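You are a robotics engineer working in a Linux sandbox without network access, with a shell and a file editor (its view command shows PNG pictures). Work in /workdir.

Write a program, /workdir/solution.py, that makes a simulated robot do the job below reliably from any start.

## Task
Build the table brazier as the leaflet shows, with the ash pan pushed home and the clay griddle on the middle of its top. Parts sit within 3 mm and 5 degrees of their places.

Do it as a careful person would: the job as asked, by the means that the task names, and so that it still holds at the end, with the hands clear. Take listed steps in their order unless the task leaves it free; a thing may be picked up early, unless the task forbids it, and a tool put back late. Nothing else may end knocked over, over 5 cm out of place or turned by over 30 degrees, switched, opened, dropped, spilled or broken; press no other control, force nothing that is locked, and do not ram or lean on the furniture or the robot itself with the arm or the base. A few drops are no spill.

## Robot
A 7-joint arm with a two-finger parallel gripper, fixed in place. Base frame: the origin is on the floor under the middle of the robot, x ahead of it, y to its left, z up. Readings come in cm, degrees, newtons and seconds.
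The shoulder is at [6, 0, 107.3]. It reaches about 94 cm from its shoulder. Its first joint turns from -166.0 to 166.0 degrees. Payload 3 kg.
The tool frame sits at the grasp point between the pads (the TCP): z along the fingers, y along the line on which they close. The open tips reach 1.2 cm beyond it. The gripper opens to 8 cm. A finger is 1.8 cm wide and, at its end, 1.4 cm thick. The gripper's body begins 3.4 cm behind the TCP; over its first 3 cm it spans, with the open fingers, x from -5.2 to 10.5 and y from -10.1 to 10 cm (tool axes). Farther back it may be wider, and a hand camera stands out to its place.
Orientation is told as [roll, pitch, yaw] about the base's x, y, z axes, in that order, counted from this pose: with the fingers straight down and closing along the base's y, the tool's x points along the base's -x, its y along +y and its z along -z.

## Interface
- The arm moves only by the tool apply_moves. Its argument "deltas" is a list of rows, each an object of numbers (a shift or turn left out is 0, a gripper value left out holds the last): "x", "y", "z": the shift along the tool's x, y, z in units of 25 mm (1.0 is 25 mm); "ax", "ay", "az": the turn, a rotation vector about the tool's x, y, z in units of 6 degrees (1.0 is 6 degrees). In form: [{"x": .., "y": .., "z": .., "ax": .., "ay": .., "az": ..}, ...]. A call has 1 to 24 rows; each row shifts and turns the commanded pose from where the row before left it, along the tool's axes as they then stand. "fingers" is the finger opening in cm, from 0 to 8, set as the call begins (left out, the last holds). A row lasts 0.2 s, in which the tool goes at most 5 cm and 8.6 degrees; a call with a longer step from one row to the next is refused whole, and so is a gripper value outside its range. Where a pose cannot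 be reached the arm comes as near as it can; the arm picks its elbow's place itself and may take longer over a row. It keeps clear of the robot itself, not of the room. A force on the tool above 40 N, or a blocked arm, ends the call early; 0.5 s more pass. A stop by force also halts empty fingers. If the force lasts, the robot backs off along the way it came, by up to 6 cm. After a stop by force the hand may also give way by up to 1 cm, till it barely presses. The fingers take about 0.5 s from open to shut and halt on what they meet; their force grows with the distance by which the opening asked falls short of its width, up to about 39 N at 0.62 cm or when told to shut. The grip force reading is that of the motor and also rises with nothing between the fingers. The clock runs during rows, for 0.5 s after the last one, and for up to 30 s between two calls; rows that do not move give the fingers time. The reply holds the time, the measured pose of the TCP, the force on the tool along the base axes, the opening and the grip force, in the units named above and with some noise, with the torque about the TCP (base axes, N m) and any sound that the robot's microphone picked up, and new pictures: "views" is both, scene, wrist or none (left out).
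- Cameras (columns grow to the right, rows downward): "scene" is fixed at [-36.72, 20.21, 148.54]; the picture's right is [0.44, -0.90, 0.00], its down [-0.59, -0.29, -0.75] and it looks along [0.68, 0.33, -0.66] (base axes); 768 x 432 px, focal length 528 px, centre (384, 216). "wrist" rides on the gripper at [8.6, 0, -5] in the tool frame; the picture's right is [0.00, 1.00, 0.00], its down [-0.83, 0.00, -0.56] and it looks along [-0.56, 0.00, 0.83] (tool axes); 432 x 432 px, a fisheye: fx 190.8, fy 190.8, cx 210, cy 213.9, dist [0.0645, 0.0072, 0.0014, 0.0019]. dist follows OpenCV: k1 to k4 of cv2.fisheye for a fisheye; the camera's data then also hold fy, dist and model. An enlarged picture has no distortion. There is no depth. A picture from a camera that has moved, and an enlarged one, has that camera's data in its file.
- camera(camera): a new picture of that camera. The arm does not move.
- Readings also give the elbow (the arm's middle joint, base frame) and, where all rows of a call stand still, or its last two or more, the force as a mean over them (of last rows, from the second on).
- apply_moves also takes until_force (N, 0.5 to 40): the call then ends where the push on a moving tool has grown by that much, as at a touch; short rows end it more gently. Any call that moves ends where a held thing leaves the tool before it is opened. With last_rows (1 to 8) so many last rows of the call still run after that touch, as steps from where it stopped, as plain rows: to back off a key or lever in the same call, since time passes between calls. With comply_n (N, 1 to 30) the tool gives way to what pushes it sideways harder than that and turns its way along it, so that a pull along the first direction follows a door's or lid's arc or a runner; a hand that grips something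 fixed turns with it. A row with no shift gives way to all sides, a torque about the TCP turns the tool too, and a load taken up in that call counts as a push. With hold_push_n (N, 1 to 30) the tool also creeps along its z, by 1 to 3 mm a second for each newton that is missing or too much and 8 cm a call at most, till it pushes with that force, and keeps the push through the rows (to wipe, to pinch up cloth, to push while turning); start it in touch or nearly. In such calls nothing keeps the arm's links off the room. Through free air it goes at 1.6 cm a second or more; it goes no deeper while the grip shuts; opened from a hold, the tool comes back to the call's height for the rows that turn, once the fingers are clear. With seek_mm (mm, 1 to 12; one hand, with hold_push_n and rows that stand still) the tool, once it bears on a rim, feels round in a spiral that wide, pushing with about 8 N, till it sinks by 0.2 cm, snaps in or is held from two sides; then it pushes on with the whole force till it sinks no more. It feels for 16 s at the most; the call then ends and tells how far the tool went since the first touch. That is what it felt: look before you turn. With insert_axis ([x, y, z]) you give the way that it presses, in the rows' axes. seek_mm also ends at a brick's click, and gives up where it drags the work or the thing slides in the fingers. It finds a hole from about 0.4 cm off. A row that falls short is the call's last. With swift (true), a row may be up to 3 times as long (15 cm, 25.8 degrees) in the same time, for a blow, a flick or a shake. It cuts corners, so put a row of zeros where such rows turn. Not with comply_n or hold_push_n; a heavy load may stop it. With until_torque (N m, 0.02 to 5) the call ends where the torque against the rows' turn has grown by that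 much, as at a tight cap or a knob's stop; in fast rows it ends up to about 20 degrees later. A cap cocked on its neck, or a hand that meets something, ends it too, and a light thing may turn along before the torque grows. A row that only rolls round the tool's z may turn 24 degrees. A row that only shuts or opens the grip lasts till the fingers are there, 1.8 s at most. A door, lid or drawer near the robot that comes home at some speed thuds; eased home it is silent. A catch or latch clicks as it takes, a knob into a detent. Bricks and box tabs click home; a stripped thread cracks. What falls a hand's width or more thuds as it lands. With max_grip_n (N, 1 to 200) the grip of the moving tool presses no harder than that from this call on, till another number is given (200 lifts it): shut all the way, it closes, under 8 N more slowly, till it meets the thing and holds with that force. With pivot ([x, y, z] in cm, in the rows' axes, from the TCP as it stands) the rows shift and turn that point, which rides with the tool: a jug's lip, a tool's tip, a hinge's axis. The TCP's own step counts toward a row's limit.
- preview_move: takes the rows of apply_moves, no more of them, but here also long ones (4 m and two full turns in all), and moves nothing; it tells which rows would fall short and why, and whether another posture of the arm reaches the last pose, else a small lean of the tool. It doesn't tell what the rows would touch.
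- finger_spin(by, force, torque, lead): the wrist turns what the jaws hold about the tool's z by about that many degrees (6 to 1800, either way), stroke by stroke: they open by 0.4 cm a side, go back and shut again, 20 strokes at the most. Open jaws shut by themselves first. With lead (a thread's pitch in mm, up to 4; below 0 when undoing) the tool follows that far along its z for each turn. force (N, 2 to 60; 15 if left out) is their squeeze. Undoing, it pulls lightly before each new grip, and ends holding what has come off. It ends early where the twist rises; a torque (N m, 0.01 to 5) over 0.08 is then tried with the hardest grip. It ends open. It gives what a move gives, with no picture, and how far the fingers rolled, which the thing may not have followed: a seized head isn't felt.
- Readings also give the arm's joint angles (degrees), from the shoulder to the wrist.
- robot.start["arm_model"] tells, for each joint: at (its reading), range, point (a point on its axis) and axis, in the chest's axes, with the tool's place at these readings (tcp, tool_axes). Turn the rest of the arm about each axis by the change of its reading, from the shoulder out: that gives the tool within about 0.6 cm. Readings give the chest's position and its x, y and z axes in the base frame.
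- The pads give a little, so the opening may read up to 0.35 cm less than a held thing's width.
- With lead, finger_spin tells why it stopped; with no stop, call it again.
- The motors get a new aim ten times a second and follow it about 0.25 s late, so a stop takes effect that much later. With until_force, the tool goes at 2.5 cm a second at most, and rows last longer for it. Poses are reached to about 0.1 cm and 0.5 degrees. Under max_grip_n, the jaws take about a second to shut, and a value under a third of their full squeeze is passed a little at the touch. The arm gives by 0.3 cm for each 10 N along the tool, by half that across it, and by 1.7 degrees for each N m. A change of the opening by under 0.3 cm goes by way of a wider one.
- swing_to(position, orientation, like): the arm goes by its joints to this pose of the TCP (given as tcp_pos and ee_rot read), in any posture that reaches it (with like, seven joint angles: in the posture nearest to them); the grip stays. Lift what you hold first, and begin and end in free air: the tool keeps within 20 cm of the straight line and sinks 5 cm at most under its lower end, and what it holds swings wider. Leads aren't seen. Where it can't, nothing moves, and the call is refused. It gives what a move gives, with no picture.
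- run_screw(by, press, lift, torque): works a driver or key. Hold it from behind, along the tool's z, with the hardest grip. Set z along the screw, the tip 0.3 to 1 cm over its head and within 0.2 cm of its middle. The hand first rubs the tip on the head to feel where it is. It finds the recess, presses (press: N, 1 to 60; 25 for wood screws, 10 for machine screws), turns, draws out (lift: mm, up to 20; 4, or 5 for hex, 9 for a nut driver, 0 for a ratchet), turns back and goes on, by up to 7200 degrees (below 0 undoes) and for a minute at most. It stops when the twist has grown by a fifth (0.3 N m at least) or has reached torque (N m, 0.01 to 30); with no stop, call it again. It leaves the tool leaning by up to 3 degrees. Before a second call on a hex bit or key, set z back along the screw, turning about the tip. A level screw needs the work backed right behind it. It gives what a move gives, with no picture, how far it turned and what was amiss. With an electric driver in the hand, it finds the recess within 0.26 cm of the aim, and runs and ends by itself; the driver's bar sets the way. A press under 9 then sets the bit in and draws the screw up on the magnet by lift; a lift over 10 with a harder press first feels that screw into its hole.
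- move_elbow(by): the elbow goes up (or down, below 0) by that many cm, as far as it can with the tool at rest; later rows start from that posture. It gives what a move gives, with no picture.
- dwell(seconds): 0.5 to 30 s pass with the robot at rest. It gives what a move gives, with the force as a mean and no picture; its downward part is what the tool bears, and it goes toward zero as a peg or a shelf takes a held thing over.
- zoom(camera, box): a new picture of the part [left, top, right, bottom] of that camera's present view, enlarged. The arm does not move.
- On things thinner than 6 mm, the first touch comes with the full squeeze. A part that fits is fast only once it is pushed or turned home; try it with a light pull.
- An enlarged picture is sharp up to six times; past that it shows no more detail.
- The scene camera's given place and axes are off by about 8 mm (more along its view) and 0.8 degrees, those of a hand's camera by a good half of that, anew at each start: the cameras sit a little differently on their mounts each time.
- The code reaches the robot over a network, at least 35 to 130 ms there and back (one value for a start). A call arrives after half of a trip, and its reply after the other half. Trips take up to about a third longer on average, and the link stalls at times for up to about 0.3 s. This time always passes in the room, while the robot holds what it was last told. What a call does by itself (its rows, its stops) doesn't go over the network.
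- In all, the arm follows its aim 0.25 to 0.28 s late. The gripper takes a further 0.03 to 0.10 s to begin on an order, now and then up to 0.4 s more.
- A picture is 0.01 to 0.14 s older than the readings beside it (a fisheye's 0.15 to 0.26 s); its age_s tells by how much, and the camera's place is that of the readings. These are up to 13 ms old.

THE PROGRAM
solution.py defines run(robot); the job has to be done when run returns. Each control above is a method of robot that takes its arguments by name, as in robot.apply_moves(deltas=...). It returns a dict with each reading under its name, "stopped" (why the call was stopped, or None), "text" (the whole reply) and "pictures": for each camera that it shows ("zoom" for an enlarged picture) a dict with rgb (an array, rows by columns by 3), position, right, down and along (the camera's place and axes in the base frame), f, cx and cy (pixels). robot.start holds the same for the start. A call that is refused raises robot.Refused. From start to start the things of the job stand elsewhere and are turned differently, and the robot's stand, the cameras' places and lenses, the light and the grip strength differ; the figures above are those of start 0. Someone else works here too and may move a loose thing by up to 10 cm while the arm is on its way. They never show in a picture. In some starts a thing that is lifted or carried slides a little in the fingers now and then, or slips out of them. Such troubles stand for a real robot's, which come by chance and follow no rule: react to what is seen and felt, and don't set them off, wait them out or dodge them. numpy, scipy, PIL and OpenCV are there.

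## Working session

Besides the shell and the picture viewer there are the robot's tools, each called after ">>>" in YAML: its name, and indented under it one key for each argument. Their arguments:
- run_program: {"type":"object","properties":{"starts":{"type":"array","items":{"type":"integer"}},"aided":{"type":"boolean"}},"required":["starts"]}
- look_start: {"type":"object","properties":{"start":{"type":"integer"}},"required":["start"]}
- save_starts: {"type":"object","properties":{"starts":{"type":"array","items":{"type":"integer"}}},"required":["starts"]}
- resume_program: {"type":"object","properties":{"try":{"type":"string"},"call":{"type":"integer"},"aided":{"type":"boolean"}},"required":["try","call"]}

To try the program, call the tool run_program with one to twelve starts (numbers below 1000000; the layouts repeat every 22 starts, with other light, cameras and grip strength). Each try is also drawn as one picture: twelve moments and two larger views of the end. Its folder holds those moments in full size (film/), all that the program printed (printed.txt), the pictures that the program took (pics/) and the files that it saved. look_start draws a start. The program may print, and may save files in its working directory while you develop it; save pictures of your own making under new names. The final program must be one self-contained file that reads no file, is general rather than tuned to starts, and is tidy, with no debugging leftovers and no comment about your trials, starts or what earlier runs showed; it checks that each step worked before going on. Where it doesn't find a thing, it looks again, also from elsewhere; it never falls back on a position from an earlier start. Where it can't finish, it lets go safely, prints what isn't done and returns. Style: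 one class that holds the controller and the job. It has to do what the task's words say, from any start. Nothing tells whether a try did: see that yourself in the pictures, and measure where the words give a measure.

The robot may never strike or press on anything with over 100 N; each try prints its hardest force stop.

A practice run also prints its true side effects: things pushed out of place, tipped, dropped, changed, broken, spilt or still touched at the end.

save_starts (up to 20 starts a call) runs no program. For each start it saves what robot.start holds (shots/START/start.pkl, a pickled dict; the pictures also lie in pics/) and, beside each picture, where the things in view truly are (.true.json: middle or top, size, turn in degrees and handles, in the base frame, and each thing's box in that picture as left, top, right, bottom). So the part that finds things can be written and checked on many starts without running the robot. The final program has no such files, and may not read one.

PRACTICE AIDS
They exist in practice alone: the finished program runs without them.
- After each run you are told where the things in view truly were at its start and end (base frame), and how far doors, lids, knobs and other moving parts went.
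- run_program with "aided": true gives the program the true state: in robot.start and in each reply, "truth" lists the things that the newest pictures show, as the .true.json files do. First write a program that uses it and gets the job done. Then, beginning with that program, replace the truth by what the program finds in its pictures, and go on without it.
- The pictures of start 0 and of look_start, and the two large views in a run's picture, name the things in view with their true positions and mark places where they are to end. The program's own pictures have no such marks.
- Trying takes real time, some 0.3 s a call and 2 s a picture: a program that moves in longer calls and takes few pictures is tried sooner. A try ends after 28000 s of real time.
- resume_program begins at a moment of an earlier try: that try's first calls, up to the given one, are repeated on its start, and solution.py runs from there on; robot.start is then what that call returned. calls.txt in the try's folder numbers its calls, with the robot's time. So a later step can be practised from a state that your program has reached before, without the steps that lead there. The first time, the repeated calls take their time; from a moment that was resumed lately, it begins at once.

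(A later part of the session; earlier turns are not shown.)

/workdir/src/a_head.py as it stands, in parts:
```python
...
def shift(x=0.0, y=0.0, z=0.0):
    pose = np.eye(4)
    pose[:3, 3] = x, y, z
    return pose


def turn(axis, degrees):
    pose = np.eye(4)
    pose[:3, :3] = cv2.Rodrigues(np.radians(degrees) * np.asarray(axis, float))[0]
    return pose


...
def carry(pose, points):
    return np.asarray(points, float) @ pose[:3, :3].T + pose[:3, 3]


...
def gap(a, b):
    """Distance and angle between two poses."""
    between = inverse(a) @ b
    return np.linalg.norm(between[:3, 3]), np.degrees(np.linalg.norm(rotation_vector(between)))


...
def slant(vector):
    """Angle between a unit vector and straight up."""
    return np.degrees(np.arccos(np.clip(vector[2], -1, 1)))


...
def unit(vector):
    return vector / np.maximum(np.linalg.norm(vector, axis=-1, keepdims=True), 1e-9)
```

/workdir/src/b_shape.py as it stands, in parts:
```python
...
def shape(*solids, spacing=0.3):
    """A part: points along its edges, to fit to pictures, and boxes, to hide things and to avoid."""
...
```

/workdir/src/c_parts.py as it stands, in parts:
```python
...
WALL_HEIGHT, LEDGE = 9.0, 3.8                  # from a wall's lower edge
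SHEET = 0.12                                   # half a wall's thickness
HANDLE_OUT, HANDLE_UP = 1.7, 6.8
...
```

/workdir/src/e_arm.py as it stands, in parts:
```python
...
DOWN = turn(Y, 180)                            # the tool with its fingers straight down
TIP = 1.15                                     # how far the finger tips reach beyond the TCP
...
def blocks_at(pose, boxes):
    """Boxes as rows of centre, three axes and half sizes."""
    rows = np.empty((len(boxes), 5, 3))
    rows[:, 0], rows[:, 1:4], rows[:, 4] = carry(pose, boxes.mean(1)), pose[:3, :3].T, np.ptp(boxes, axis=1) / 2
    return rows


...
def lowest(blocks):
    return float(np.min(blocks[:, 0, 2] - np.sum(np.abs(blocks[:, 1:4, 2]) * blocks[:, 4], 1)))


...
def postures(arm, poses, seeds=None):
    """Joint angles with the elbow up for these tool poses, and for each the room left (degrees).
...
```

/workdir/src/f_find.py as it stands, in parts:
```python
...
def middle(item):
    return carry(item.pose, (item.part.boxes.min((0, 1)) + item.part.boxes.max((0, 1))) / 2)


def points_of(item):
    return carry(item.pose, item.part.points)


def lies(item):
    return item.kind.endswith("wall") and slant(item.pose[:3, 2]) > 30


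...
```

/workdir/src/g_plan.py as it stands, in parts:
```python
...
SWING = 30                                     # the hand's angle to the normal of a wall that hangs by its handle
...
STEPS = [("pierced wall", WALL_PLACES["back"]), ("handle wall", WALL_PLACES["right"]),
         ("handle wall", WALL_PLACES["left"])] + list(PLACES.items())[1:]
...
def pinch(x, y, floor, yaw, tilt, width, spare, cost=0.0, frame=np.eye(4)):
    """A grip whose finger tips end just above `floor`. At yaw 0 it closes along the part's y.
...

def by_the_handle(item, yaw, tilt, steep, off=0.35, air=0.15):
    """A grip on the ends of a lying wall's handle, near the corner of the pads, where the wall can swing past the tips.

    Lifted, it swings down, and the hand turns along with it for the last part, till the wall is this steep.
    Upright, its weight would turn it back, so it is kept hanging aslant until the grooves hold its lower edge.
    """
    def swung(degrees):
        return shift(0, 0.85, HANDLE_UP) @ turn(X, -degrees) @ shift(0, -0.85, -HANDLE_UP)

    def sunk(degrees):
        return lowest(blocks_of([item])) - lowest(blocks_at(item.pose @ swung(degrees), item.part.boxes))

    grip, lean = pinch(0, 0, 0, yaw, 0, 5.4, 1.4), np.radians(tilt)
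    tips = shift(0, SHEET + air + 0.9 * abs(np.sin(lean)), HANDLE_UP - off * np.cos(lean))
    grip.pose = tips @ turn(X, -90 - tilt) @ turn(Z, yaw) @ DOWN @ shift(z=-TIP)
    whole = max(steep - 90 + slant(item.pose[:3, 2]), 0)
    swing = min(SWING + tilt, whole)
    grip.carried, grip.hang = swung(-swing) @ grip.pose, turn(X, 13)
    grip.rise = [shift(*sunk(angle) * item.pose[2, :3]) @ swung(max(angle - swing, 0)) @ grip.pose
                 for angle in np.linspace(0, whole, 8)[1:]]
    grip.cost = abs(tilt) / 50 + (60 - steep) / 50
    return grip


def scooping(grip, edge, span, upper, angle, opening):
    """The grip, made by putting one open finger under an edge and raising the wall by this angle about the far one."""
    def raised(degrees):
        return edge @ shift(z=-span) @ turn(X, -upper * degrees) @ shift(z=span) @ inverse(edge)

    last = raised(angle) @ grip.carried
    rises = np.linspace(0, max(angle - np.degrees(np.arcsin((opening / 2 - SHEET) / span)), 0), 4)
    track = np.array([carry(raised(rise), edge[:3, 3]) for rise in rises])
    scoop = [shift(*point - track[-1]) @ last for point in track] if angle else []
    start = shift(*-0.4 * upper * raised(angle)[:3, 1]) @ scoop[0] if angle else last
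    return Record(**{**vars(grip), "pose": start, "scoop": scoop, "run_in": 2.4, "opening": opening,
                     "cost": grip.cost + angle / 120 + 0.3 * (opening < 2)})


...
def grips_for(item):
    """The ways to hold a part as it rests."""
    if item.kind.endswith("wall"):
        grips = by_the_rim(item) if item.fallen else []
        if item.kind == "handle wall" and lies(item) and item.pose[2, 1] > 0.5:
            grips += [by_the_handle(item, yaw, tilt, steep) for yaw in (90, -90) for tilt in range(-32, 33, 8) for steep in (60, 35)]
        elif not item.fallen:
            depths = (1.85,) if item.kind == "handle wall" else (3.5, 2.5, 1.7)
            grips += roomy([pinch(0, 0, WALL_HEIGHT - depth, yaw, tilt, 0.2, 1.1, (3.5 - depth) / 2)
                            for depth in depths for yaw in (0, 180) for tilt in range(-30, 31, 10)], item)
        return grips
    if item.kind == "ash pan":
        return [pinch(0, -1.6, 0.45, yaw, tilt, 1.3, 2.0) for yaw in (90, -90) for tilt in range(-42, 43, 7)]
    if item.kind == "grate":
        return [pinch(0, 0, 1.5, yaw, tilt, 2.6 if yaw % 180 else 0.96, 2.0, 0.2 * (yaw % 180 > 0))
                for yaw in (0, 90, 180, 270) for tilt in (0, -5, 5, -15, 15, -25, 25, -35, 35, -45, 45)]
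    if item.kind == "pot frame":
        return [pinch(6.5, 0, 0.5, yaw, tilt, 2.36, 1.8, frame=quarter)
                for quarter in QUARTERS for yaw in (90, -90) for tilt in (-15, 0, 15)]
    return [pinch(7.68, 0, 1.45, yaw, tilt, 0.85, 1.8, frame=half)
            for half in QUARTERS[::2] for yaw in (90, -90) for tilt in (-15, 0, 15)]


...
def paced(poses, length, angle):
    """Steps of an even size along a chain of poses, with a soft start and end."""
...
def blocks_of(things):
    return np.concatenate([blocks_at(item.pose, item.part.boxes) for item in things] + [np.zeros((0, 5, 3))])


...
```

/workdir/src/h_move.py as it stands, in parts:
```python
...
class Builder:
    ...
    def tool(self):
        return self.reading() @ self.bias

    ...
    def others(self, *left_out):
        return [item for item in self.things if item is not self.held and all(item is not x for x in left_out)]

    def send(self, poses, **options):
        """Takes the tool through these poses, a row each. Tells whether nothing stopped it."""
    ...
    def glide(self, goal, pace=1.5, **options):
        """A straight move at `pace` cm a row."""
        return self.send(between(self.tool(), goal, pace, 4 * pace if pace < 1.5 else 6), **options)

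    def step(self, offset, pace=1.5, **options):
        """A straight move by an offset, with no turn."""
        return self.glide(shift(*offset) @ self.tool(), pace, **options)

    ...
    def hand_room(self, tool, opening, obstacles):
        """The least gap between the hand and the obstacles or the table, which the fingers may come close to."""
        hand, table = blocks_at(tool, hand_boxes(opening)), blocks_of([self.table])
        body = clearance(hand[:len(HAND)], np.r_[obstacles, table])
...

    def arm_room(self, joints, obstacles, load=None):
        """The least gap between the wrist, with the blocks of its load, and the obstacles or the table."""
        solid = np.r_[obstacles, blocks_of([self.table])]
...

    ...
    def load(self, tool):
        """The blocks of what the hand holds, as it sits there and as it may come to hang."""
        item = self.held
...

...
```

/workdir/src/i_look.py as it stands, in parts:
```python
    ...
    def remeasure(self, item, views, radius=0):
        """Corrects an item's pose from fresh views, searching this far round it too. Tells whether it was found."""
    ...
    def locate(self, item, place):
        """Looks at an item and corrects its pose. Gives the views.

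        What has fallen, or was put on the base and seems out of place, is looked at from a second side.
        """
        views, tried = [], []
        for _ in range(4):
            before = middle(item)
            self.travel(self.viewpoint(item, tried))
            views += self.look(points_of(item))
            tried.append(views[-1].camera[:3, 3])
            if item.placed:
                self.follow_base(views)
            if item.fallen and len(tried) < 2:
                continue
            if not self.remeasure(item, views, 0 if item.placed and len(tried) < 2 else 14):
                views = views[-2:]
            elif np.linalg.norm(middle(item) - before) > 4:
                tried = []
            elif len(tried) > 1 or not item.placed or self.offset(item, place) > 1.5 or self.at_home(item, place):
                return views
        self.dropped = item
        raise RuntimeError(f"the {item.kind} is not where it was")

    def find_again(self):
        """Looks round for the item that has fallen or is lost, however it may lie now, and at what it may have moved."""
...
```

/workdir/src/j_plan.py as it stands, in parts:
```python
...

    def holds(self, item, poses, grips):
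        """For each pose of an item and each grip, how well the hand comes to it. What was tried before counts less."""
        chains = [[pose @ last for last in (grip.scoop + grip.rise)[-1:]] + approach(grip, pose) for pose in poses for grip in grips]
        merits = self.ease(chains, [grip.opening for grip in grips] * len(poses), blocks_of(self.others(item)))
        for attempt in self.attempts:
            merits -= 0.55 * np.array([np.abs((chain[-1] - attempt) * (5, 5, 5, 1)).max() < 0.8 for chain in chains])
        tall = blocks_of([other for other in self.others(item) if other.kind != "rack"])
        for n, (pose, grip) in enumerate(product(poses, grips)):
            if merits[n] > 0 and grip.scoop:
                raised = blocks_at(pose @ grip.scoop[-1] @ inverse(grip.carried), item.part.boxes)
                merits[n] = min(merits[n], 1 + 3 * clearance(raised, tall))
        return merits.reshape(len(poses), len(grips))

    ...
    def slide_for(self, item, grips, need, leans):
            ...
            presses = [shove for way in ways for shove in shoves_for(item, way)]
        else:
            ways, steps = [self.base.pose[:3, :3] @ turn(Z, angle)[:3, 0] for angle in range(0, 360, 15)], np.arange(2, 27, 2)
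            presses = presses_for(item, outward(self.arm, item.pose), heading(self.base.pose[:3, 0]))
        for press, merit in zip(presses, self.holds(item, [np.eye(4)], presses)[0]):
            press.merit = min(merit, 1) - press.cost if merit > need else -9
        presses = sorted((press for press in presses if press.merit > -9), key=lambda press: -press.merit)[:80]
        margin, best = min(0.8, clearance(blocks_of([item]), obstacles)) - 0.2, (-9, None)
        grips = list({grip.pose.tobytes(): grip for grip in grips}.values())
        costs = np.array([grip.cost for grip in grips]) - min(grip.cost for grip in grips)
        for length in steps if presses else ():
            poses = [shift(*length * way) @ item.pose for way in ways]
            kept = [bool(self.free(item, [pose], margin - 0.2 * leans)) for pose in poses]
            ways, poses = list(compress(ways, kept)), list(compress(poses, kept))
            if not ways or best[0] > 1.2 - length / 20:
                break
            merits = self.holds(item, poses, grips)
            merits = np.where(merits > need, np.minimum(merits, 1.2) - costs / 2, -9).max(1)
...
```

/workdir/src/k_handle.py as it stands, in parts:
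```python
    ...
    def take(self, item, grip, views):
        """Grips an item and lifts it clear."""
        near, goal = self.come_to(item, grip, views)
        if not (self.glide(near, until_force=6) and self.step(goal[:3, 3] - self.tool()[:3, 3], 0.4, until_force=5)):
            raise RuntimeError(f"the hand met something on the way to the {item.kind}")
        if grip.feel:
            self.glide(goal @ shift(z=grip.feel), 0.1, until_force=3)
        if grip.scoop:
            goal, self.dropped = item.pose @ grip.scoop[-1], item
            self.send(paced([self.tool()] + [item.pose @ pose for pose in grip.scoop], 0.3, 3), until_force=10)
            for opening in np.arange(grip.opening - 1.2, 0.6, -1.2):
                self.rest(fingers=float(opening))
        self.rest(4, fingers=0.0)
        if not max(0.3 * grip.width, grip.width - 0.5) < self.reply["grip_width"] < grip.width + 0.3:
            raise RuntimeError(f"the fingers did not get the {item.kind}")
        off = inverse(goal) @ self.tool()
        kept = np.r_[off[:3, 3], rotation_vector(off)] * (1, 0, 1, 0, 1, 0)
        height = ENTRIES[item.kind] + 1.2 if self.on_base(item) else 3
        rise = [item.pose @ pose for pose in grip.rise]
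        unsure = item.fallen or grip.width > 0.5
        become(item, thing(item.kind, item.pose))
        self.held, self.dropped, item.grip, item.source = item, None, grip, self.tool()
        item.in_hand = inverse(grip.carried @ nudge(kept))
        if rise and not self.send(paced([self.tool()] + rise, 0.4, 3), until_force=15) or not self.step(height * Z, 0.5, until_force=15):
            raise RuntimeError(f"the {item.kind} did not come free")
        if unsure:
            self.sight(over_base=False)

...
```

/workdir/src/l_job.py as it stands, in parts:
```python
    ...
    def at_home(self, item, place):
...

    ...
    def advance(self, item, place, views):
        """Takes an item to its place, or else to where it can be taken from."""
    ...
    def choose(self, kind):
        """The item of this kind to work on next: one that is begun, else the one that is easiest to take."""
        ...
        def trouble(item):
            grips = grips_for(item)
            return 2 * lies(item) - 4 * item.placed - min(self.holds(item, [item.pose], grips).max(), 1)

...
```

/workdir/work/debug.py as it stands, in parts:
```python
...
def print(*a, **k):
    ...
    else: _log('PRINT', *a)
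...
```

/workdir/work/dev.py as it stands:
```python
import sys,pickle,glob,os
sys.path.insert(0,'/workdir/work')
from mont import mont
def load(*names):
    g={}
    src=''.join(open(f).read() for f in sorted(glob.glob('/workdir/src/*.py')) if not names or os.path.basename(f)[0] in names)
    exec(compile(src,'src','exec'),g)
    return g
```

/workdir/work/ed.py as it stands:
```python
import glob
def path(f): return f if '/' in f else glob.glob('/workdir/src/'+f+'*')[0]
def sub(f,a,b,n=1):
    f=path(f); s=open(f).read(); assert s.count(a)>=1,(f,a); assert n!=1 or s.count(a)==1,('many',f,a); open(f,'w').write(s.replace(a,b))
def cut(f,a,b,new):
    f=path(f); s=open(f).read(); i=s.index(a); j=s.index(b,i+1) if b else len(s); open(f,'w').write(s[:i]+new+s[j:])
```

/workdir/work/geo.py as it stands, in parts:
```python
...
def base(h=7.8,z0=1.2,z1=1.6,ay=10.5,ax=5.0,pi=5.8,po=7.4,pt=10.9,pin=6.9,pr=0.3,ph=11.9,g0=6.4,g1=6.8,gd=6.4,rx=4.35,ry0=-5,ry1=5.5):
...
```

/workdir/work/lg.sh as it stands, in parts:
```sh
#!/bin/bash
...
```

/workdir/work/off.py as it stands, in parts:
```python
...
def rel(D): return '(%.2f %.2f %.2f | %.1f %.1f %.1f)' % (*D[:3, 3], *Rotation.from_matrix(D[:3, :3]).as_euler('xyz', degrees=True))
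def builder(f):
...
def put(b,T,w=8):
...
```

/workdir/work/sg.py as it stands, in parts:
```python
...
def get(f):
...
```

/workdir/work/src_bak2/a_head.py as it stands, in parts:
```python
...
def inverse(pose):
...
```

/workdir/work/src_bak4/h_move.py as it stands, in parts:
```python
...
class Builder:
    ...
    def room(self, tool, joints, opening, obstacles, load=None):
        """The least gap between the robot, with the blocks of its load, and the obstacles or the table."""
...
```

```bash
cd /workdir/work; python3 - <<'P'
from ed import *
cut('g','def by_the_handle','def scooping','''def by_the_handle(item, yaw, tilt, steep):
    """A grip on the ends of a lying wall's handle.

    Lifted, the wall swings down till it meets the finger tips. Lest it pry itself out there, the hand turns
    along with it till it is this steep. Upright, its weight would turn it back, so it is kept hanging aslant
    until the grooves hold its lower edge.
    """
    def swung(degrees):
        return shift(0, 0.85, HANDLE_UP) @ turn(X, -degrees) @ shift(0, -0.85, -HANDLE_UP)

    def sunk(degrees):
        return lowest(blocks_of([item])) - lowest(blocks_at(item.pose @ swung(degrees), item.part.boxes))

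    grip = pinch(0, 0, 0, yaw, 0, 5.4, 1.4, (abs(tilt - 16) + 60 - steep) / 50)
    tips = shift(0, SHEET + 0.17 + 0.9 * abs(np.sin(np.radians(tilt))), HANDLE_UP - 0.1)
    grip.pose = tips @ turn(X, -90 - tilt) @ turn(Z, yaw) @ DOWN @ shift(z=-TIP)
    whole = max(steep - 90 + slant(item.pose[:3, 2]), 0)
    swing = min(SWING + tilt, whole)
    grip.carried, grip.hang = swung(-swing) @ grip.pose, turn(X, 13)
    grip.rise = [shift(*sunk(angle) * item.pose[2, :3]) @ swung(max(angle - swing, 0)) @ grip.pose
                 for angle in np.linspace(0, whole, 8)[1:]]
    return grip


''')
sub('g','''[by_the_handle(item, yaw, tilt, steep) for yaw in (90, -90) for tilt in range(-32, 33, 8) for steep in (60, 35)]''','''[by_the_handle(item, *angles) for angles in product((90, -90), range(-32, 33, 8), (60, 42))]''')
sub('k','''        if not (self.glide(near, until_force=6) and self.step(goal[:3, 3] - self.tool()[:3, 3], 0.4, until_force=5)):
''','''        free = self.glide(near, until_force=6) and self.step(goal[:3, 3] - self.tool()[:3, 3], 0.4, until_force=5)
        if not free and gap(self.tool(), goal)[0] > 0.35:
''')
sub('k','''        if rise and not self.send(paced([self.tool()] + rise, 0.4, 3), until_force=15) or not self.step(height * Z, 0.5, until_force=15):
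''','''        risen = not rise or self.send(paced([self.tool()] + rise, 0.4, 3), until_force=15)
        if not (risen and self.step(height * Z, 0.5, until_force=15)):
''')
P
cd ..; grep "^FOUND\|^REMEASURE handle" runs/041_start411/log.txt | tail -14 | head -3 | cut -c1-170;  grep "^FOUND\|^REMEASURE handle\|^SLIDE\|^TAKE" runs/041_start404/log.txt | cut -c1-150 | head -26; python3 - <<'P'
import cv2,numpy as np,glob
ims=[]
for r in ('041_start411','041_start404'):
    f=sorted(glob.glob('/workdir/runs/%s/d*handle_wall.jpg'%r))[-1]; i=cv2.imread(f); ims.append(cv2.resize(i[:,:2592],None,fx=.6,fy=.6))
w=max(i.shape[1] for i in ims)
cv2.imwrite('/workdir/work/m1.png',np.vstack([np.pad(i,((0,0),(0,w-i.shape[1]),(0,0))) for i in ims]))
P
```

```text
FOUND handle wall 0.86 (6.07 -0.60 1.87 | -75.1 1.3 87.1) fallen True placed False  d017_again
REMEASURE handle wall True (6.03 -0.50 1.92 | -75.5 0.4 87.2) change (0.09 -0.04 0.06 | -0.5 -0.3 -0.8)  d018_re_handle_wall
REMEASURE handle wall True (6.03 -0.51 1.95 | -75.6 0.4 87.2) change (-0.01 -0.03 0.01 | -0.1 0.0 0.1)  d019_re_handle_wall
TAKE pierced wall (0.05 0.00 8.59 | 0.0 10.0 0.0) open 1.3 scoop 0 short 0.0
REMEASURE handle wall True (24.43 4.86 1.93 | 91.3 -3.9 -111.1) change (-0.03 0.02 -0.03 | -0.0 0.2 -0.6)  d006_re_handle_wall
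SLIDE handle wall (18.49 6.73 4.90 | -0.0 5.0 120.0) [ 1.7 -1.  -0. ] 
REMEASURE handle wall True (24.39 4.85 1.95 | 91.4 -4.0 -111.1) change (0.02 0.02 0.03 | 0.1 0.1 0.1)  d007_re_handle_wall
REMEASURE handle wall True (25.79 4.74 1.93 | 91.1 -4.1 -108.4) change (-0.38 0.02 0.39 | -0.2 2.6 0.0)  d008_re_handle_wall
TAKE handle wall (-0.00 1.55 7.38 | -0.0 60.0 90.0) open 6.800000000000001 scoop 46 short 0.0
REMEASURE handle wall True (25.81 4.75 1.94 | 91.3 -4.1 -108.5) change (-0.02 0.01 -0.02 | 0.3 -0.1 -0.0)  d009_re_handle_wall
REMEASURE handle wall True (25.82 4.74 1.97 | 91.4 -4.0 -108.6) change (0.01 0.02 -0.01 | 0.0 -0.1 -0.1)  d010_re_handle_wall
TAKE handle wall (-0.00 1.74 7.38 | -0.0 60.0 90.0) open 6.800000000000001 scoop 62 short 0.0
REMEASURE handle wall True (25.82 4.75 1.94 | 91.2 -4.0 -108.6) change (-0.01 -0.03 -0.00 | -0.2 0.0 -0.0)  d011_re_handle_wall
REMEASURE handle wall True (10.50 10.80 1.88 | 91.6 5.5 89.0) change (-0.58 0.11 0.73 | 1.4 1.5 -1.4)  d013_re_handle_wall
FOUND handle wall 0.87 (25.23 4.51 1.84 | 89.8 -5.2 -109.7) fallen False placed False  d017_again
REMEASURE handle wall True (25.31 4.62 1.93 | 90.4 -5.9 -109.8) change (-0.12 0.09 -0.03 | 0.5 -0.1 0.7)  d018_re_handle_wall
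SLIDE handle wall (19.76 7.09 5.00 | 0.0 -5.0 -0.0) [ 1.7 -1.  -0. ] 
REMEASURE handle wall True (25.31 4.60 1.90 | 90.2 -5.9 -109.8) change (0.01 -0.03 -0.01 | -0.2 -0.0 -0.0)  d019_re_handle_wall
REMEASURE handle wall True (10.63 10.82 2.01 | 92.9 5.1 88.9) change (0.01 0.14 0.12 | 1.3 -0.0 0.4)  d020_re_handle_wall
TAKE handle wall (-0.00 1.55 7.38 | -0.0 60.0 90.0) open 6.800000000000001 scoop 46 short 0.0
REMEASURE handle wall True (10.56 10.81 2.00 | 92.0 5.1 89.1) change (-0.01 -0.02 -0.07 | -1.0 0.1 0.1)  d021_re_handle_wall
REMEASURE handle wall False (27.07 3.45 1.90 | 90.2 -5.9 -109.9) change (-0.00 0.00 0.00 | -0.0 0.0 0.0)  d025_re_handle_wall
FOUND handle wall 0.79 (12.75 1.92 4.69 | 96.8 10.5 -52.8) fallen False placed False  d026_again
REMEASURE handle wall False (27.07 3.45 1.90 | 90.2 -5.9 -109.9) change (-0.00 0.00 0.00 | -0.0 0.0 0.0)  d027_re_handle_wall
REMEASURE handle wall False (27.07 3.45 1.90 | 90.2 -5.9 -109.9) change (-0.00 0.00 0.00 | -0.0 0.0 0.0)  d028_re_handle_wall
REMEASURE handle wall False (27.07 3.45 1.90 | 90.2 -5.9 -109.9) change (-0.00 0.00 0.00 | -0.0 0.0 0.0)  d029_re_handle_wall
REMEASURE handle wall False (27.07 3.45 1.90 | 90.2 -5.9 -109.9) change (-0.00 0.00 0.00 | -0.0 0.0 0.0)  d030_re_handle_wall
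REMEASURE handle wall True (12.71 1.90 4.85 | 97.8 10.5 -52.8) change (-0.04 0.14 -0.00 | 1.0 0.1 0.1)  d035_re_handle_wall
FOUND handle wall 0.92 (-2.81 -2.09 3.92 | 86.4 -12.6 108.3) fallen True placed False  d036_again
```

View /workdir/work/m1.png

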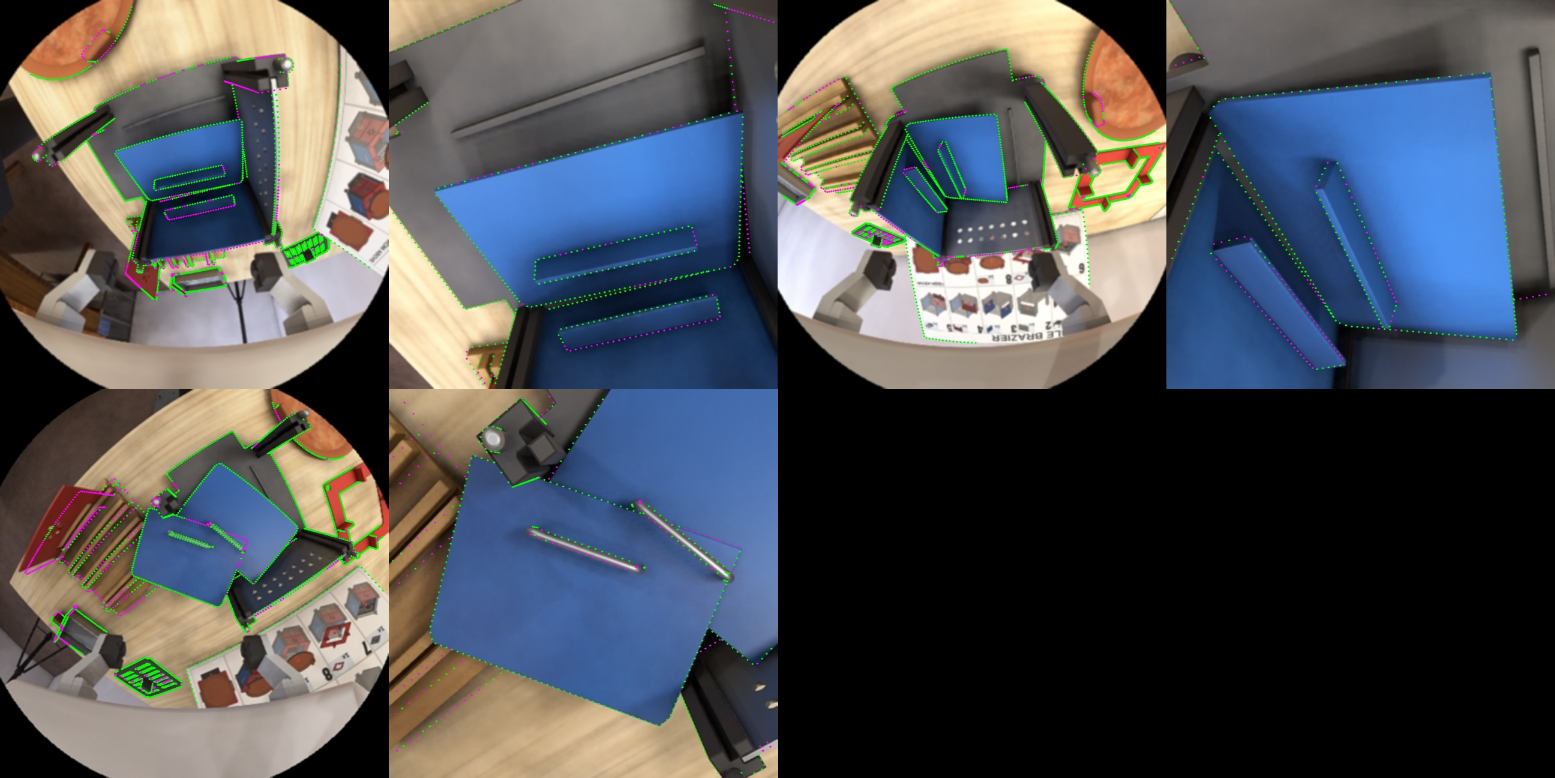

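```bash
cd /workdir; python3 - <<'P'
import cv2,numpy as np,glob
ims=[]
for n in ('d006','d009','d020','d021'):
    f=sorted(glob.glob('/workdir/runs/041_start404/%s*.jpg'%n))[-1]; i=cv2.imread(f); ims.append(cv2.resize(i[:,-1296:],None,fx=.6,fy=.6))
cv2.imwrite('/workdir/work/m1.png',np.vstack([np.hstack(ims[:2]),np.hstack(ims[2:])]))
P
work/lg.sh 041_start404 'REMEASURE.*d020' 14 190; ls -d runs/*start8 runs/*start30 runs/*start{118,206,316,294} 2>/dev/null
```

```text
REMEASURE handle wall True (10.63 10.82 2.01 | 92.9 5.1 88.9) change (0.01 0.14 0.12 | 1.3 -0.0 0.4) d020_re_handle_wall
TAKE handle wall (-0.00 1.55 7.38 | -0.0 60.0 90.0) open 6.800000000000001 scoop 46 short 0.0
 #104 t244.6 24 {fingers: 6.8} (16.74 10.93 15.01 | -2.0 12.7 148.5) F [-0.4, 0.0, 0.6] w 6.78 0.1 
 #105 t246.4 6 {fingers: 6.8} (17.19 10.95 9.33 | 5.4 13.0 -179.6) F [0.1, -0.2, -0.5] w 6.78 0.0
REMEASURE handle wall True (10.56 10.81 2.00 | 92.0 5.1 89.1) change (-0.01 -0.02 -0.07 | -1.0 0.1 0.1) d021_re_handle_wall
 #108 t249.5 3 {uf: 6} (16.98 10.78 5.90 | 5.1 13.9 -179.7) F [0.4, -0.3, 0.2] w 6.78 0.1
 #109 t251.5 7 {uf: 5} (17.07 10.89 3.37 | 5.1 13.8 -179.7) F [0.0, -0.3, -0.1] w 6.78 0.1 
 #110 t253.1 4 {fingers: 0.0} (17.07 10.87 3.38 | 5.0 14.2 -179.5) F [-0.26, -0.34, 0.22] w 5.26 24.2
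 #111 t256.4 13 {uf: 15} @(12.80 10.36 3.27 | 46.0 5.0 89.1) F [0.2, -0.3, -4.6] w 5.2 22.7 
SIGHT handle wall base (0.00 0.00 0.00 | 0.0 0.0 0.0) item (12.96 10.05 1.92 | 46.1 6.0 89.1) from grip (-0.24 0.05 1.31 | -1.0 -0.3 -0.3) [0.32/165] d022_sight_handle_wall
 #113 t263.6 24 (12.34 2.01 20.75 | 17.4 15.5 74.7) F [0.0, -0.8, -5.3] w 5.18 22.1 
 #114 t265.9 13 (9.46 0.52 20.90 | 15.4 33.3 37.0) F [0.4, -0.6, 0.0] w 0.0 17.8 STOP 9: the held thing left the tool 
RAISE in travel the handle wall slipped out of the fingers
PRINT the handle wall slipped out of the fingers
runs/008_start8
runs/037_start206
```

View /workdir/work/m1.png

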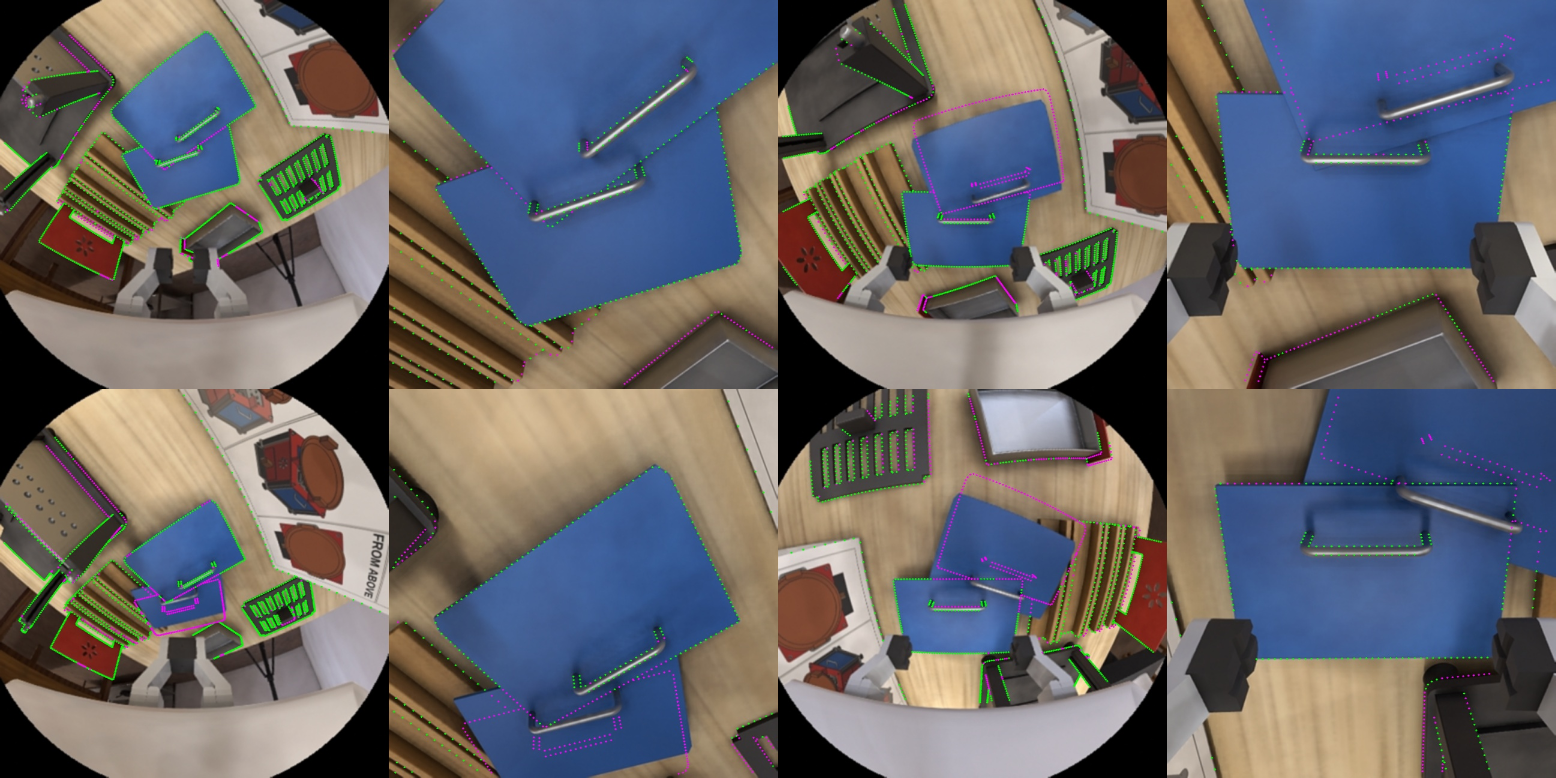

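```bash
cd /workdir; python3 - <<'P'
import json,glob,numpy as np
for s in range(22):
    T={}
    for f in glob.glob('shots/%d/pics/*.true.json'%s)+glob.glob('shots/%d/*.true.json'%s):
        j=json.load(open(f)); j=j if isinstance(j,list) else j.get('things',j)
        for t in j: T[(t['name'],tuple(np.round(t.get('centre',t.get('middle',t.get('top'))),0)))]=t
    b=[t for t in T.values() if 'base' in t['name']]
    o=[]
    for t in T.values():
        if any(k in t['name'] for k in ('wall','pan','grate','frame','griddle')) and 'rack' not in t['name']:
            tl=t.get('tilt',0)
            if not(tl<3 or abs(tl-105)<1.5): o.append('%s z%.1f t%d'%(t['name'],t['centre'][2],tl))
    if o: print(s,o)
P
grep -n "def lies\|def lies_flat\|def points_of\|def middle" -A5 src/f_find.py src/d_vision.py src/b_shape.py | cut -d- -f3- | head -40
```

```text
3 ['handle wall z75.6 t96']
4 ['handle wall z75.8 t111']
8 ['handle wall z75.9 t90', 'handle wall z76.0 t92']
20 ['handle wall z75.8 t81']
src/f_find.py:26:def middle(item):
    return carry(item.pose, (item.part.boxes.min((0, 1)) + item.part.boxes.max((0, 1))) / 2)


src/f_find.py:30:def points_of(item):
    return carry(item.pose, item.part.points)


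src/f_find.py:34:def lies(item):
    return item.kind.endswith("wall") and slant(item.pose[:3, 2]) > 30


src/f_find.py:38:def lies_flat(item):
    return abs(item.pose[2, 1]) > 0.9


def screens_of(things, *left_out):
    return [(other.pose, other.part.boxes) for other in things if all(other is not item for item in left_out)]
```

```bash
cd /workdir/work; python3 - <<'P'
from ed import *
sub('j','''    def holds(self, item, poses, grips):''','''    def cover(self, item, pose):
        """How many points of other walls lie over a lying wall in this pose, so that they would come up with it."""
        points = [points_of(other) for other in self.others(item) if lies(other) and lies(item)]
        x, y, z = carry(inverse(pose), np.concatenate(points + [np.zeros((0, 3))])).T
        return np.sum((np.abs(x) < 6.9) & (np.abs(z - WALL_HEIGHT / 2) < 5.1) & (y * np.sign(pose[2, 1]) > SHEET))

    def holds(self, item, poses, grips):''')
sub('j','''        return merits.reshape(len(poses), len(grips))''','''        return merits.reshape(len(poses), len(grips)) - 2 * np.array([[self.cover(item, pose) > 2] for pose in poses])''')
sub('l','''            grips = grips_for(item)
            return 2 * lies(item) - 4 * item.placed - min(self.holds(item, [item.pose], grips).max(), 1)''','''            merit = self.holds(item, [item.pose], grips_for(item)).max()
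            return 2 * lies(item) - 4 * item.placed - np.clip(merit, -0.5, 1) + self.cover(item, item.pose) / 100''')
P
cat off.py; cat > e25.py <<'P'
from off import *
import sys,time
G,b=builder('041_start404/state52.pkl') if 0 else (None,None)
P
sed -n 1,30p e11.py
```

```text
import sys,glob,pickle,time,re,numpy as np
from dev import load
M=load(); globals().update({k:v for k,v in M.items() if not k.startswith('__')})
START=pickle.load(open('/workdir/shots/0/start.pkl','rb'))
def rel(D): return '(%.2f %.2f %.2f | %.1f %.1f %.1f)' % (*D[:3, 3], *Rotation.from_matrix(D[:3, :3]).as_euler('xyz', degrees=True))
def builder(f):
    d=pickle.load(open(glob.glob(f)[0],'rb')); views,st=d if isinstance(d,tuple) else ([],d)
    views=[Record(**dict(v,rgb=v['rgb'].astype(np.float32))) for v in views]
    b=Builder(Record(start=START)); vars(b).update(st['rest']); b.lenses=st['lenses']; b.bias=np.eye(4)
    b.things=[Record(part=(FALLEN if t.get('fallen') else SHAPES)[t['kind']], **{k:(Record(**v) if isinstance(v,dict) else v) for k,v in t.items()}) for t in st['things']]
    for t in b.things: t.fallen=getattr(t,'fallen',False)
    b.base=b.things[0]; b.table.pose=st.get('table',b.base.pose@shift(y=-18.9)); b.held=next((t for t,h in zip(b.things,st['held']) if h),None)
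    for k,p in STEPS[:len(b.done)]: b.base.part=joined(b.base.part,SHAPES[k],p)
    if views: put(b,views[0].hand[0],5.15)
    return b,views
def put(b,T,w=8):
    b.reply={'tcp_pos':T[:3,3],'ee_rot':Rotation.from_matrix((T@DOWN)[:3,:3]).as_euler('xyz',degrees=True),'grip_width':w,'joint angles':np.degrees(postures(b.arm,T)[0][0])}
from off import *
import os
for d in sys.argv[1:]:
    b,views=builder(d+'/d*_drop.pkl'); kind=pickle.load(open(d+'/drop.pkl','rb'))['kind']; it=thing(kind,pickle.load(open(d+'/found.pkl','rb')),True); b.things.append(it)
    B=inverse(b.base.pose); log=[]
    class Stop(Exception): pass
    def take(item,grip,views):
        log.append('TAKE %s open %.1f scoop %.0f short %.1f merit %.1f'%(rel(grip.carried@DOWN),grip.opening,gap(grip.pose,grip.carried)[1],grip.short,b.holds(item,[item.pose],[grip])[0,0]))
        if not grip.feel: raise Stop
    def slide(item,press,off,views): log.append('SLIDE %s %s'%((B[:3,:3]@off).round(1),'shove'*(press.way is not None))); item.pose=shift(*off)@item.pose
    def put_down(pose): log.append('PUT '+rel(B@pose)); it.pose=pose
    b.take,b.slide,b.put_down=take,slide,put_down; t=time.time()
    try:
        for _ in range(3): b.advance(it,STEPS[len(b.done)][1],[])
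    except Stop: pass
    except RuntimeError as e: log.append(str(e))
    print(d[-11:],kind[:5],'%.0f'%slant(it.pose[:3,2]),'%.0fs'%(time.time()-t),*log,flush=True)
```

```bash
cd /workdir/work; cat > e25.py <<'P'
from off import *
# e25.py RUN/stateN.pkl : what the planner would do
for f in sys.argv[1:]:
    b,views=builder('/workdir/runs/'+f); B=inverse(b.base.pose); log=[]
    if not views: put(b,b.base.pose@shift(0,0,25)@DOWN)
    kind,place=STEPS[len(b.done)]
    it=b.choose(kind); print(f,[(rel(B@t.pose),int(b.cover(t,t.pose)),t is it) for t in b.things if t.kind==kind])
    class Stop(Exception): pass
    def take(item,grip,views):
        log.append('TAKE %s open %.1f scoop %.0f short %.1f cost %.2f merit %.1f'%(rel(grip.carried@DOWN),grip.opening,gap(grip.pose,grip.carried)[1],grip.short,grip.cost,b.holds(item,[item.pose],[grip])[0,0]))
        if not grip.feel: raise Stop
    def slide(item,press,off,views): log.append('SLIDE %s %s at %s'%((B[:3,:3]@off).round(1),'shove'*(press.way is not None),rel(B@press.pose@DOWN))); item.pose=shift(*off)@item.pose
    def put_down(pose): log.append('PUT '+rel(B@pose)); it.pose=pose
    b.take,b.slide,b.put_down=take,slide,put_down; t=time.time()
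    try:
        for _ in range(3): b.advance(it,place,[])
    except Stop: pass
    except RuntimeError as e: log.append(str(e))
    print('   %.0fs'%(time.time()-t),*log,flush=True)
P
python3 e25.py 041_start404/state52.pkl 041_start400/state60.pkl 041_start400/state123.pkl 041_start403/state76.pkl 041_start408/state76.pkl 041_start410/state69.pkl 038_start304/state94.pkl
```

```text
041_start404/state52.pkl [('(24.39 4.84 1.92 | 91.3 -4.5 -111.3)', 205, True), ('(9.82 11.38 1.72 | 90.1 4.2 87.4)', 240, False)]
   5s SLIDE [ 5.8  1.6 -0. ]  at (18.46 6.75 4.88 | -0.0 5.0 120.0) TAKE (-0.00 1.70 7.08 | -0.0 60.0 90.0) open 6.8 scoop 46 short 0.0 cost 0.00 merit 1.5
041_start400/state60.pkl [('(8.53 8.47 2.44 | 105.9 -0.1 -168.4)', 0, True), ('(16.57 -13.33 3.28 | 111.7 -6.1 38.1)', 0, False)]
   4s SLIDE [-1.7  1.   0. ]  at (7.46 14.74 3.70 | 0.0 10.0 120.0) TAKE (-0.00 1.92 7.18 | 0.0 64.1 90.0) open 6.8 scoop 58 short 0.0 cost 0.68 merit 0.5
041_start400/state123.pkl [('(8.57 8.57 2.48 | 105.9 -0.1 -168.2)', 0, True)]
   3s SLIDE [-1.7  1.   0. ]  at (7.14 15.42 3.60 | 0.0 0.0 120.0) TAKE (-0.00 1.92 7.18 | 0.0 64.1 90.0) open 6.8 scoop 58 short 0.0 cost 0.68 merit 0.5
041_start403/state76.pkl [('(20.38 14.49 2.38 | 104.4 0.4 -49.7)', 0, True)]
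   2s SLIDE [ 2. -0.  0.]  at (15.03 9.96 3.69 | 0.0 -0.0 0.0) TAKE (-0.00 1.70 7.08 | -0.0 60.0 90.0) open 6.8 scoop 46 short 0.0 cost 0.00 merit 1.2
041_start408/state76.pkl [('(18.97 4.74 2.49 | 105.5 -0.5 -169.4)', 0, True)]
   3s SLIDE [ 1.  -1.7  0. ]  at (17.68 11.62 3.66 | -0.0 -0.0 0.0) TAKE (-0.00 1.90 7.25 | -0.0 60.0 90.0) open 6.8 scoop 62 short 0.0 cost 0.32 merit 1.2
041_start410/state69.pkl [('(7.24 8.83 2.40 | 105.7 -0.3 -179.7)', 0, True)]
   1s SLIDE [-1.9  0.5  0. ]  at (7.60 15.14 3.63 | -0.0 5.0 120.0) TAKE (-0.00 1.93 7.17 | -0.0 64.3 90.0) open 6.8 scoop 58 short 0.0 cost 0.68 merit 0.7
038_start304/state94.pkl [('(2.22 10.23 2.40 | 105.2 0.1 -167.2)', 0, True)]
   6s SLIDE [-1.  -1.7 -0. ]  at (0.66 17.52 3.84 | 0.0 20.0 -90.0) SLIDE [-5.8  1.6  0. ]  at (-0.34 15.78 3.84 | 0.0 20.0 -90.0) TAKE (-0.00 1.93 7.17 | -0.0 64.8 90.0) open 6.8 scoop 57 short 0.0 cost 0.68 merit 0.4
```

```bash
cd /workdir/work; cat > e26.py <<'P'
from off import *
for f,off in (('041_start400/state123.pkl',(-1.7,1)),('041_start410/state69.pkl',(-1.9,.5)),('038_start304/state94.pkl',(-6.8,-.1))):
    b,views=builder('/workdir/runs/'+f); B=inverse(b.base.pose); put(b,b.base.pose@shift(0,0,25)@DOWN)
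    it=b.choose('handle wall'); it.pose=b.base.pose@shift(*off)@B@it.pose; obs=blocks_of(b.others(it))
    print(f,rel(B@it.pose))
    def q(T):
        j,s=postures(b.arm,T); return '%.1f/%.1f/%.1f'%(b.hand_room(T,6.8,obs),b.arm_room(j[0],obs),s[0]/12)
    away=unit(it.pose[:3,2]*(1,1,0))
    for yaw in (90,-90):
        print(' yaw',yaw,'grip',[(t,q(it.pose@by_the_handle(it,yaw,t,60).pose)) for t in (0,8,16,24,32)])
        g=by_the_handle(it,yaw,16,60)
        print('     end',[(d,z,q(shift(*d*away+z*Z)@it.pose@g.rise[-1])) for d in (0,2,4) for z in (0,2)])
P
python3 e26.py
```

```text
041_start400/state123.pkl (6.87 9.57 2.48 | 105.9 -0.1 -168.2)
 yaw 90 grip [(0, '-0.9/2.0/0.9'), (8, '-2.1/3.5/0.8'), (16, '-2.3/3.5/0.8'), (24, '-0.8/3.5/0.9'), (32, '0.5/1.5/1.1')]
     end [(0, 0, '-0.4/1.5/1.5'), (0, 2, '0.6/3.3/1.4'), (2, 0, '1.4/1.5/1.4'), (2, 2, '2.3/3.4/1.3'), (4, 0, '1.6/1.4/1.3'), (4, 2, '2.6/3.4/1.2')]
 yaw -90 grip [(0, '-0.2/1.6/3.9'), (8, '-1.2/3.5/4.3'), (16, '-1.5/3.5/4.5'), (24, '-1.5/3.5/3.7'), (32, '-1.5/2.3/3.0')]
     end [(0, 0, '-1.5/3.5/2.8'), (0, 2, '-1.5/3.5/2.9'), (2, 0, '-1.5/3.5/2.7'), (2, 2, '-1.5/3.5/2.9'), (4, 0, '-1.5/3.5/2.7'), (4, 2, '-1.1/3.5/2.9')]
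041_start410/state69.pkl (5.34 9.33 2.40 | 105.7 -0.3 -179.7)
 yaw 90 grip [(0, '-0.9/1.3/0.9'), (8, '-1.8/3.5/0.9'), (16, '-2.2/3.5/0.8'), (24, '-0.7/3.4/0.9'), (32, '0.7/1.0/1.0')]
     end [(0, 0, '-0.5/1.0/1.4'), (0, 2, '0.4/2.4/1.3'), (2, 0, '1.3/1.0/1.3'), (2, 2, '2.1/2.9/1.2'), (4, 0, '2.4/0.9/1.2'), (4, 2, '3.3/2.8/1.1')]
 yaw -90 grip [(0, '-0.2/1.0/3.3'), (8, '-1.0/3.3/3.7'), (16, '-1.5/3.5/4.0'), (24, '-1.8/3.5/4.1'), (32, '-1.3/2.7/3.3')]
     end [(0, 0, '-1.3/3.5/2.7'), (0, 2, '-1.0/3.5/2.8'), (2, 0, '-2.4/3.5/2.7'), (2, 2, '-2.2/3.5/2.8'), (4, 0, '-1.0/3.5/2.8'), (4, 2, '-1.0/3.5/2.9')]
038_start304/state94.pkl (-4.58 10.13 2.40 | 105.2 0.1 -167.2)
 yaw 90 grip [(0, '-1.4/1.1/-0.1'), (8, '-1.7/3.5/0.6'), (16, '-2.7/3.5/0.6'), (24, '-1.2/3.5/0.6'), (32, '0.4/2.6/0.7')]
     end [(0, 0, '0.2/2.2/0.9'), (0, 2, '0.8/3.5/0.9'), (2, 0, '1.7/2.9/0.8'), (2, 2, '2.5/3.5/0.8'), (4, 0, '1.0/3.5/0.7'), (4, 2, '2.0/3.5/0.7')]
 yaw -90 grip [(0, '-0.6/1.0/-0.1'), (8, '-0.0/3.5/2.5'), (16, '-0.9/3.5/3.2'), (24, '-2.2/3.5/3.5'), (32, '-2.4/2.6/3.7')]
     end [(0, 0, '-1.9/2.9/3.0'), (0, 2, '-1.9/3.5/3.2'), (2, 0, '-2.3/3.4/3.1'), (2, 2, '-1.6/3.5/3.3'), (4, 0, '-0.3/3.5/3.3'), (4, 2, '0.1/3.5/3.4')]
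```

```bash
cd /workdir/work; python3 - <<'P'
from ed import *
sub('g','def by_the_handle(item, yaw, tilt, steep):','def by_the_handle(item, yaw, tilt, steep, back):')
sub('g','''    along with it till it is this steep. Upright, its weight would turn it back, so it is kept hanging aslant
    until the grooves hold its lower edge.
''','''    along with it till it is this steep, drawing back for room. Upright, its weight would turn it again, so it
    is kept hanging aslant until the grooves hold its lower edge.
''')
sub('g','''    def sunk(degrees):
        return lowest(blocks_of([item])) - lowest(blocks_at(item.pose @ swung(degrees), item.part.boxes))
''','''    def risen(share):
        sunk = lowest(blocks_of([item])) - lowest(blocks_at(item.pose @ swung(share * whole), item.part.boxes))
        offset = sunk * Z + share * back * (np.cross(Z, item.pose[:3, 0]) * -1 + 0.4 * Z)
        return shift(*offset @ item.pose[:3, :3]) @ swung(max(share * whole - swing, 0)) @ grip.pose
''')
sub('g','np.cross(Z, item.pose[:3, 0]) * -1','np.cross(item.pose[:3, 0], Z)')
sub('g','(abs(tilt - 16) + 60 - steep) / 50)','(abs(tilt - 16) + 2 * (60 - steep) + back) / 50)')
cut('g','    grip.rise = [shift','    return grip','''    grip.rise = [risen(share) for share in np.linspace(0, 1, 8)[1:]]
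''')
sub('g','''[by_the_handle(item, *angles) for angles in product((90, -90), range(-32, 33, 8), (60, 42))]''','''[by_the_handle(item, yaw, tilt, steep, back) for yaw in (90, -90) for tilt in range(-32, 33, 8)
                      for steep, back in ((60, 0), (60, 2.5), (42, 0))]''')
sub('j','''        grips = list({grip.pose.tobytes(): grip for grip in grips}.values())
''','''        grips = list({np.array([grip.pose] + grip.rise).tobytes(): grip for grip in grips}.values())
''')
sub('i','''            elif len(tried) > 1 or not item.placed or self.offset(item, place) > 1.5 or self.at_home(item, place):
                return views
''','''            elif len(tried) > 1 or not item.placed or self.offset(item, place) > 1.5 or self.at_home(item, place):
                for other in filter(lies, self.others(item)):
                    if np.linalg.norm(middle(other) - middle(item)) < 15:
                        self.remeasure(other, views)
                return views
''')
P
cat > e27.py <<'P'
from off import *
b,views=builder('/workdir/runs/041_start400/state123.pkl'); B=inverse(b.base.pose); put(b,b.base.pose@shift(0,0,25)@DOWN)
it=b.choose('handle wall'); print(rel(B@it.pose))
for back in (0,2.5): print([rel(B@it.pose@p@DOWN) for p in by_the_handle(it,90,16,60,back).rise[::3]])
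P
python3 e27.py; python3 e25.py 041_start404/state52.pkl 041_start400/state123.pkl 041_start410/state69.pkl 038_start304/state94.pkl
```

```text
(8.57 8.57 2.48 | 105.9 -0.1 -168.2)
['(7.22 15.02 2.85 | -0.1 0.1 -78.2)', '(7.22 15.02 4.77 | -0.1 0.1 -78.2)', '(7.31 14.61 6.94 | -0.1 30.0 -78.3)']
['(7.15 15.37 2.99 | -0.1 0.1 -78.2)', '(6.93 16.41 5.35 | -0.1 0.1 -78.2)', '(6.80 17.06 7.94 | -0.1 30.0 -78.3)']
041_start404/state52.pkl [('(24.39 4.84 1.92 | 91.3 -4.5 -111.3)', 205, True), ('(9.82 11.38 1.72 | 90.1 4.2 87.4)', 240, False)]
   7s SLIDE [ 5.8  1.6 -0. ]  at (18.46 6.75 4.88 | -0.0 5.0 120.0) TAKE (-0.00 1.70 7.08 | -0.0 60.0 90.0) open 6.8 scoop 46 short 0.0 cost 0.00 merit 1.5
041_start400/state123.pkl [('(8.57 8.57 2.48 | 105.9 -0.1 -168.2)', 0, True)]
   4s SLIDE [-1.7  1.   0. ]  at (7.14 15.42 3.60 | 0.0 0.0 120.0) TAKE (-0.00 1.90 7.25 | -0.0 60.0 90.0) open 6.8 scoop 62 short 0.0 cost 0.37 merit 0.5
041_start410/state69.pkl [('(7.24 8.83 2.40 | 105.7 -0.3 -179.7)', 0, True)]
   2s SLIDE [-1.9  0.5  0. ]  at (7.60 15.14 3.63 | -0.0 5.0 120.0) TAKE (-0.00 1.90 7.25 | -0.0 60.0 90.0) open 6.8 scoop 62 short 0.0 cost 0.37 merit 0.7
038_start304/state94.pkl [('(2.22 10.23 2.40 | 105.2 0.1 -167.2)', 0, True)]
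   7s SLIDE [-1.  -1.7 -0. ]  at (0.66 17.52 3.84 | 0.0 20.0 -90.0) SLIDE [-5.8  1.6  0. ]  at (-0.34 15.78 3.84 | 0.0 20.0 -90.0) TAKE (-0.00 1.90 7.25 | -0.0 60.0 90.0) open 6.8 scoop 62 short 0.0 cost 0.37 merit 0.4
```

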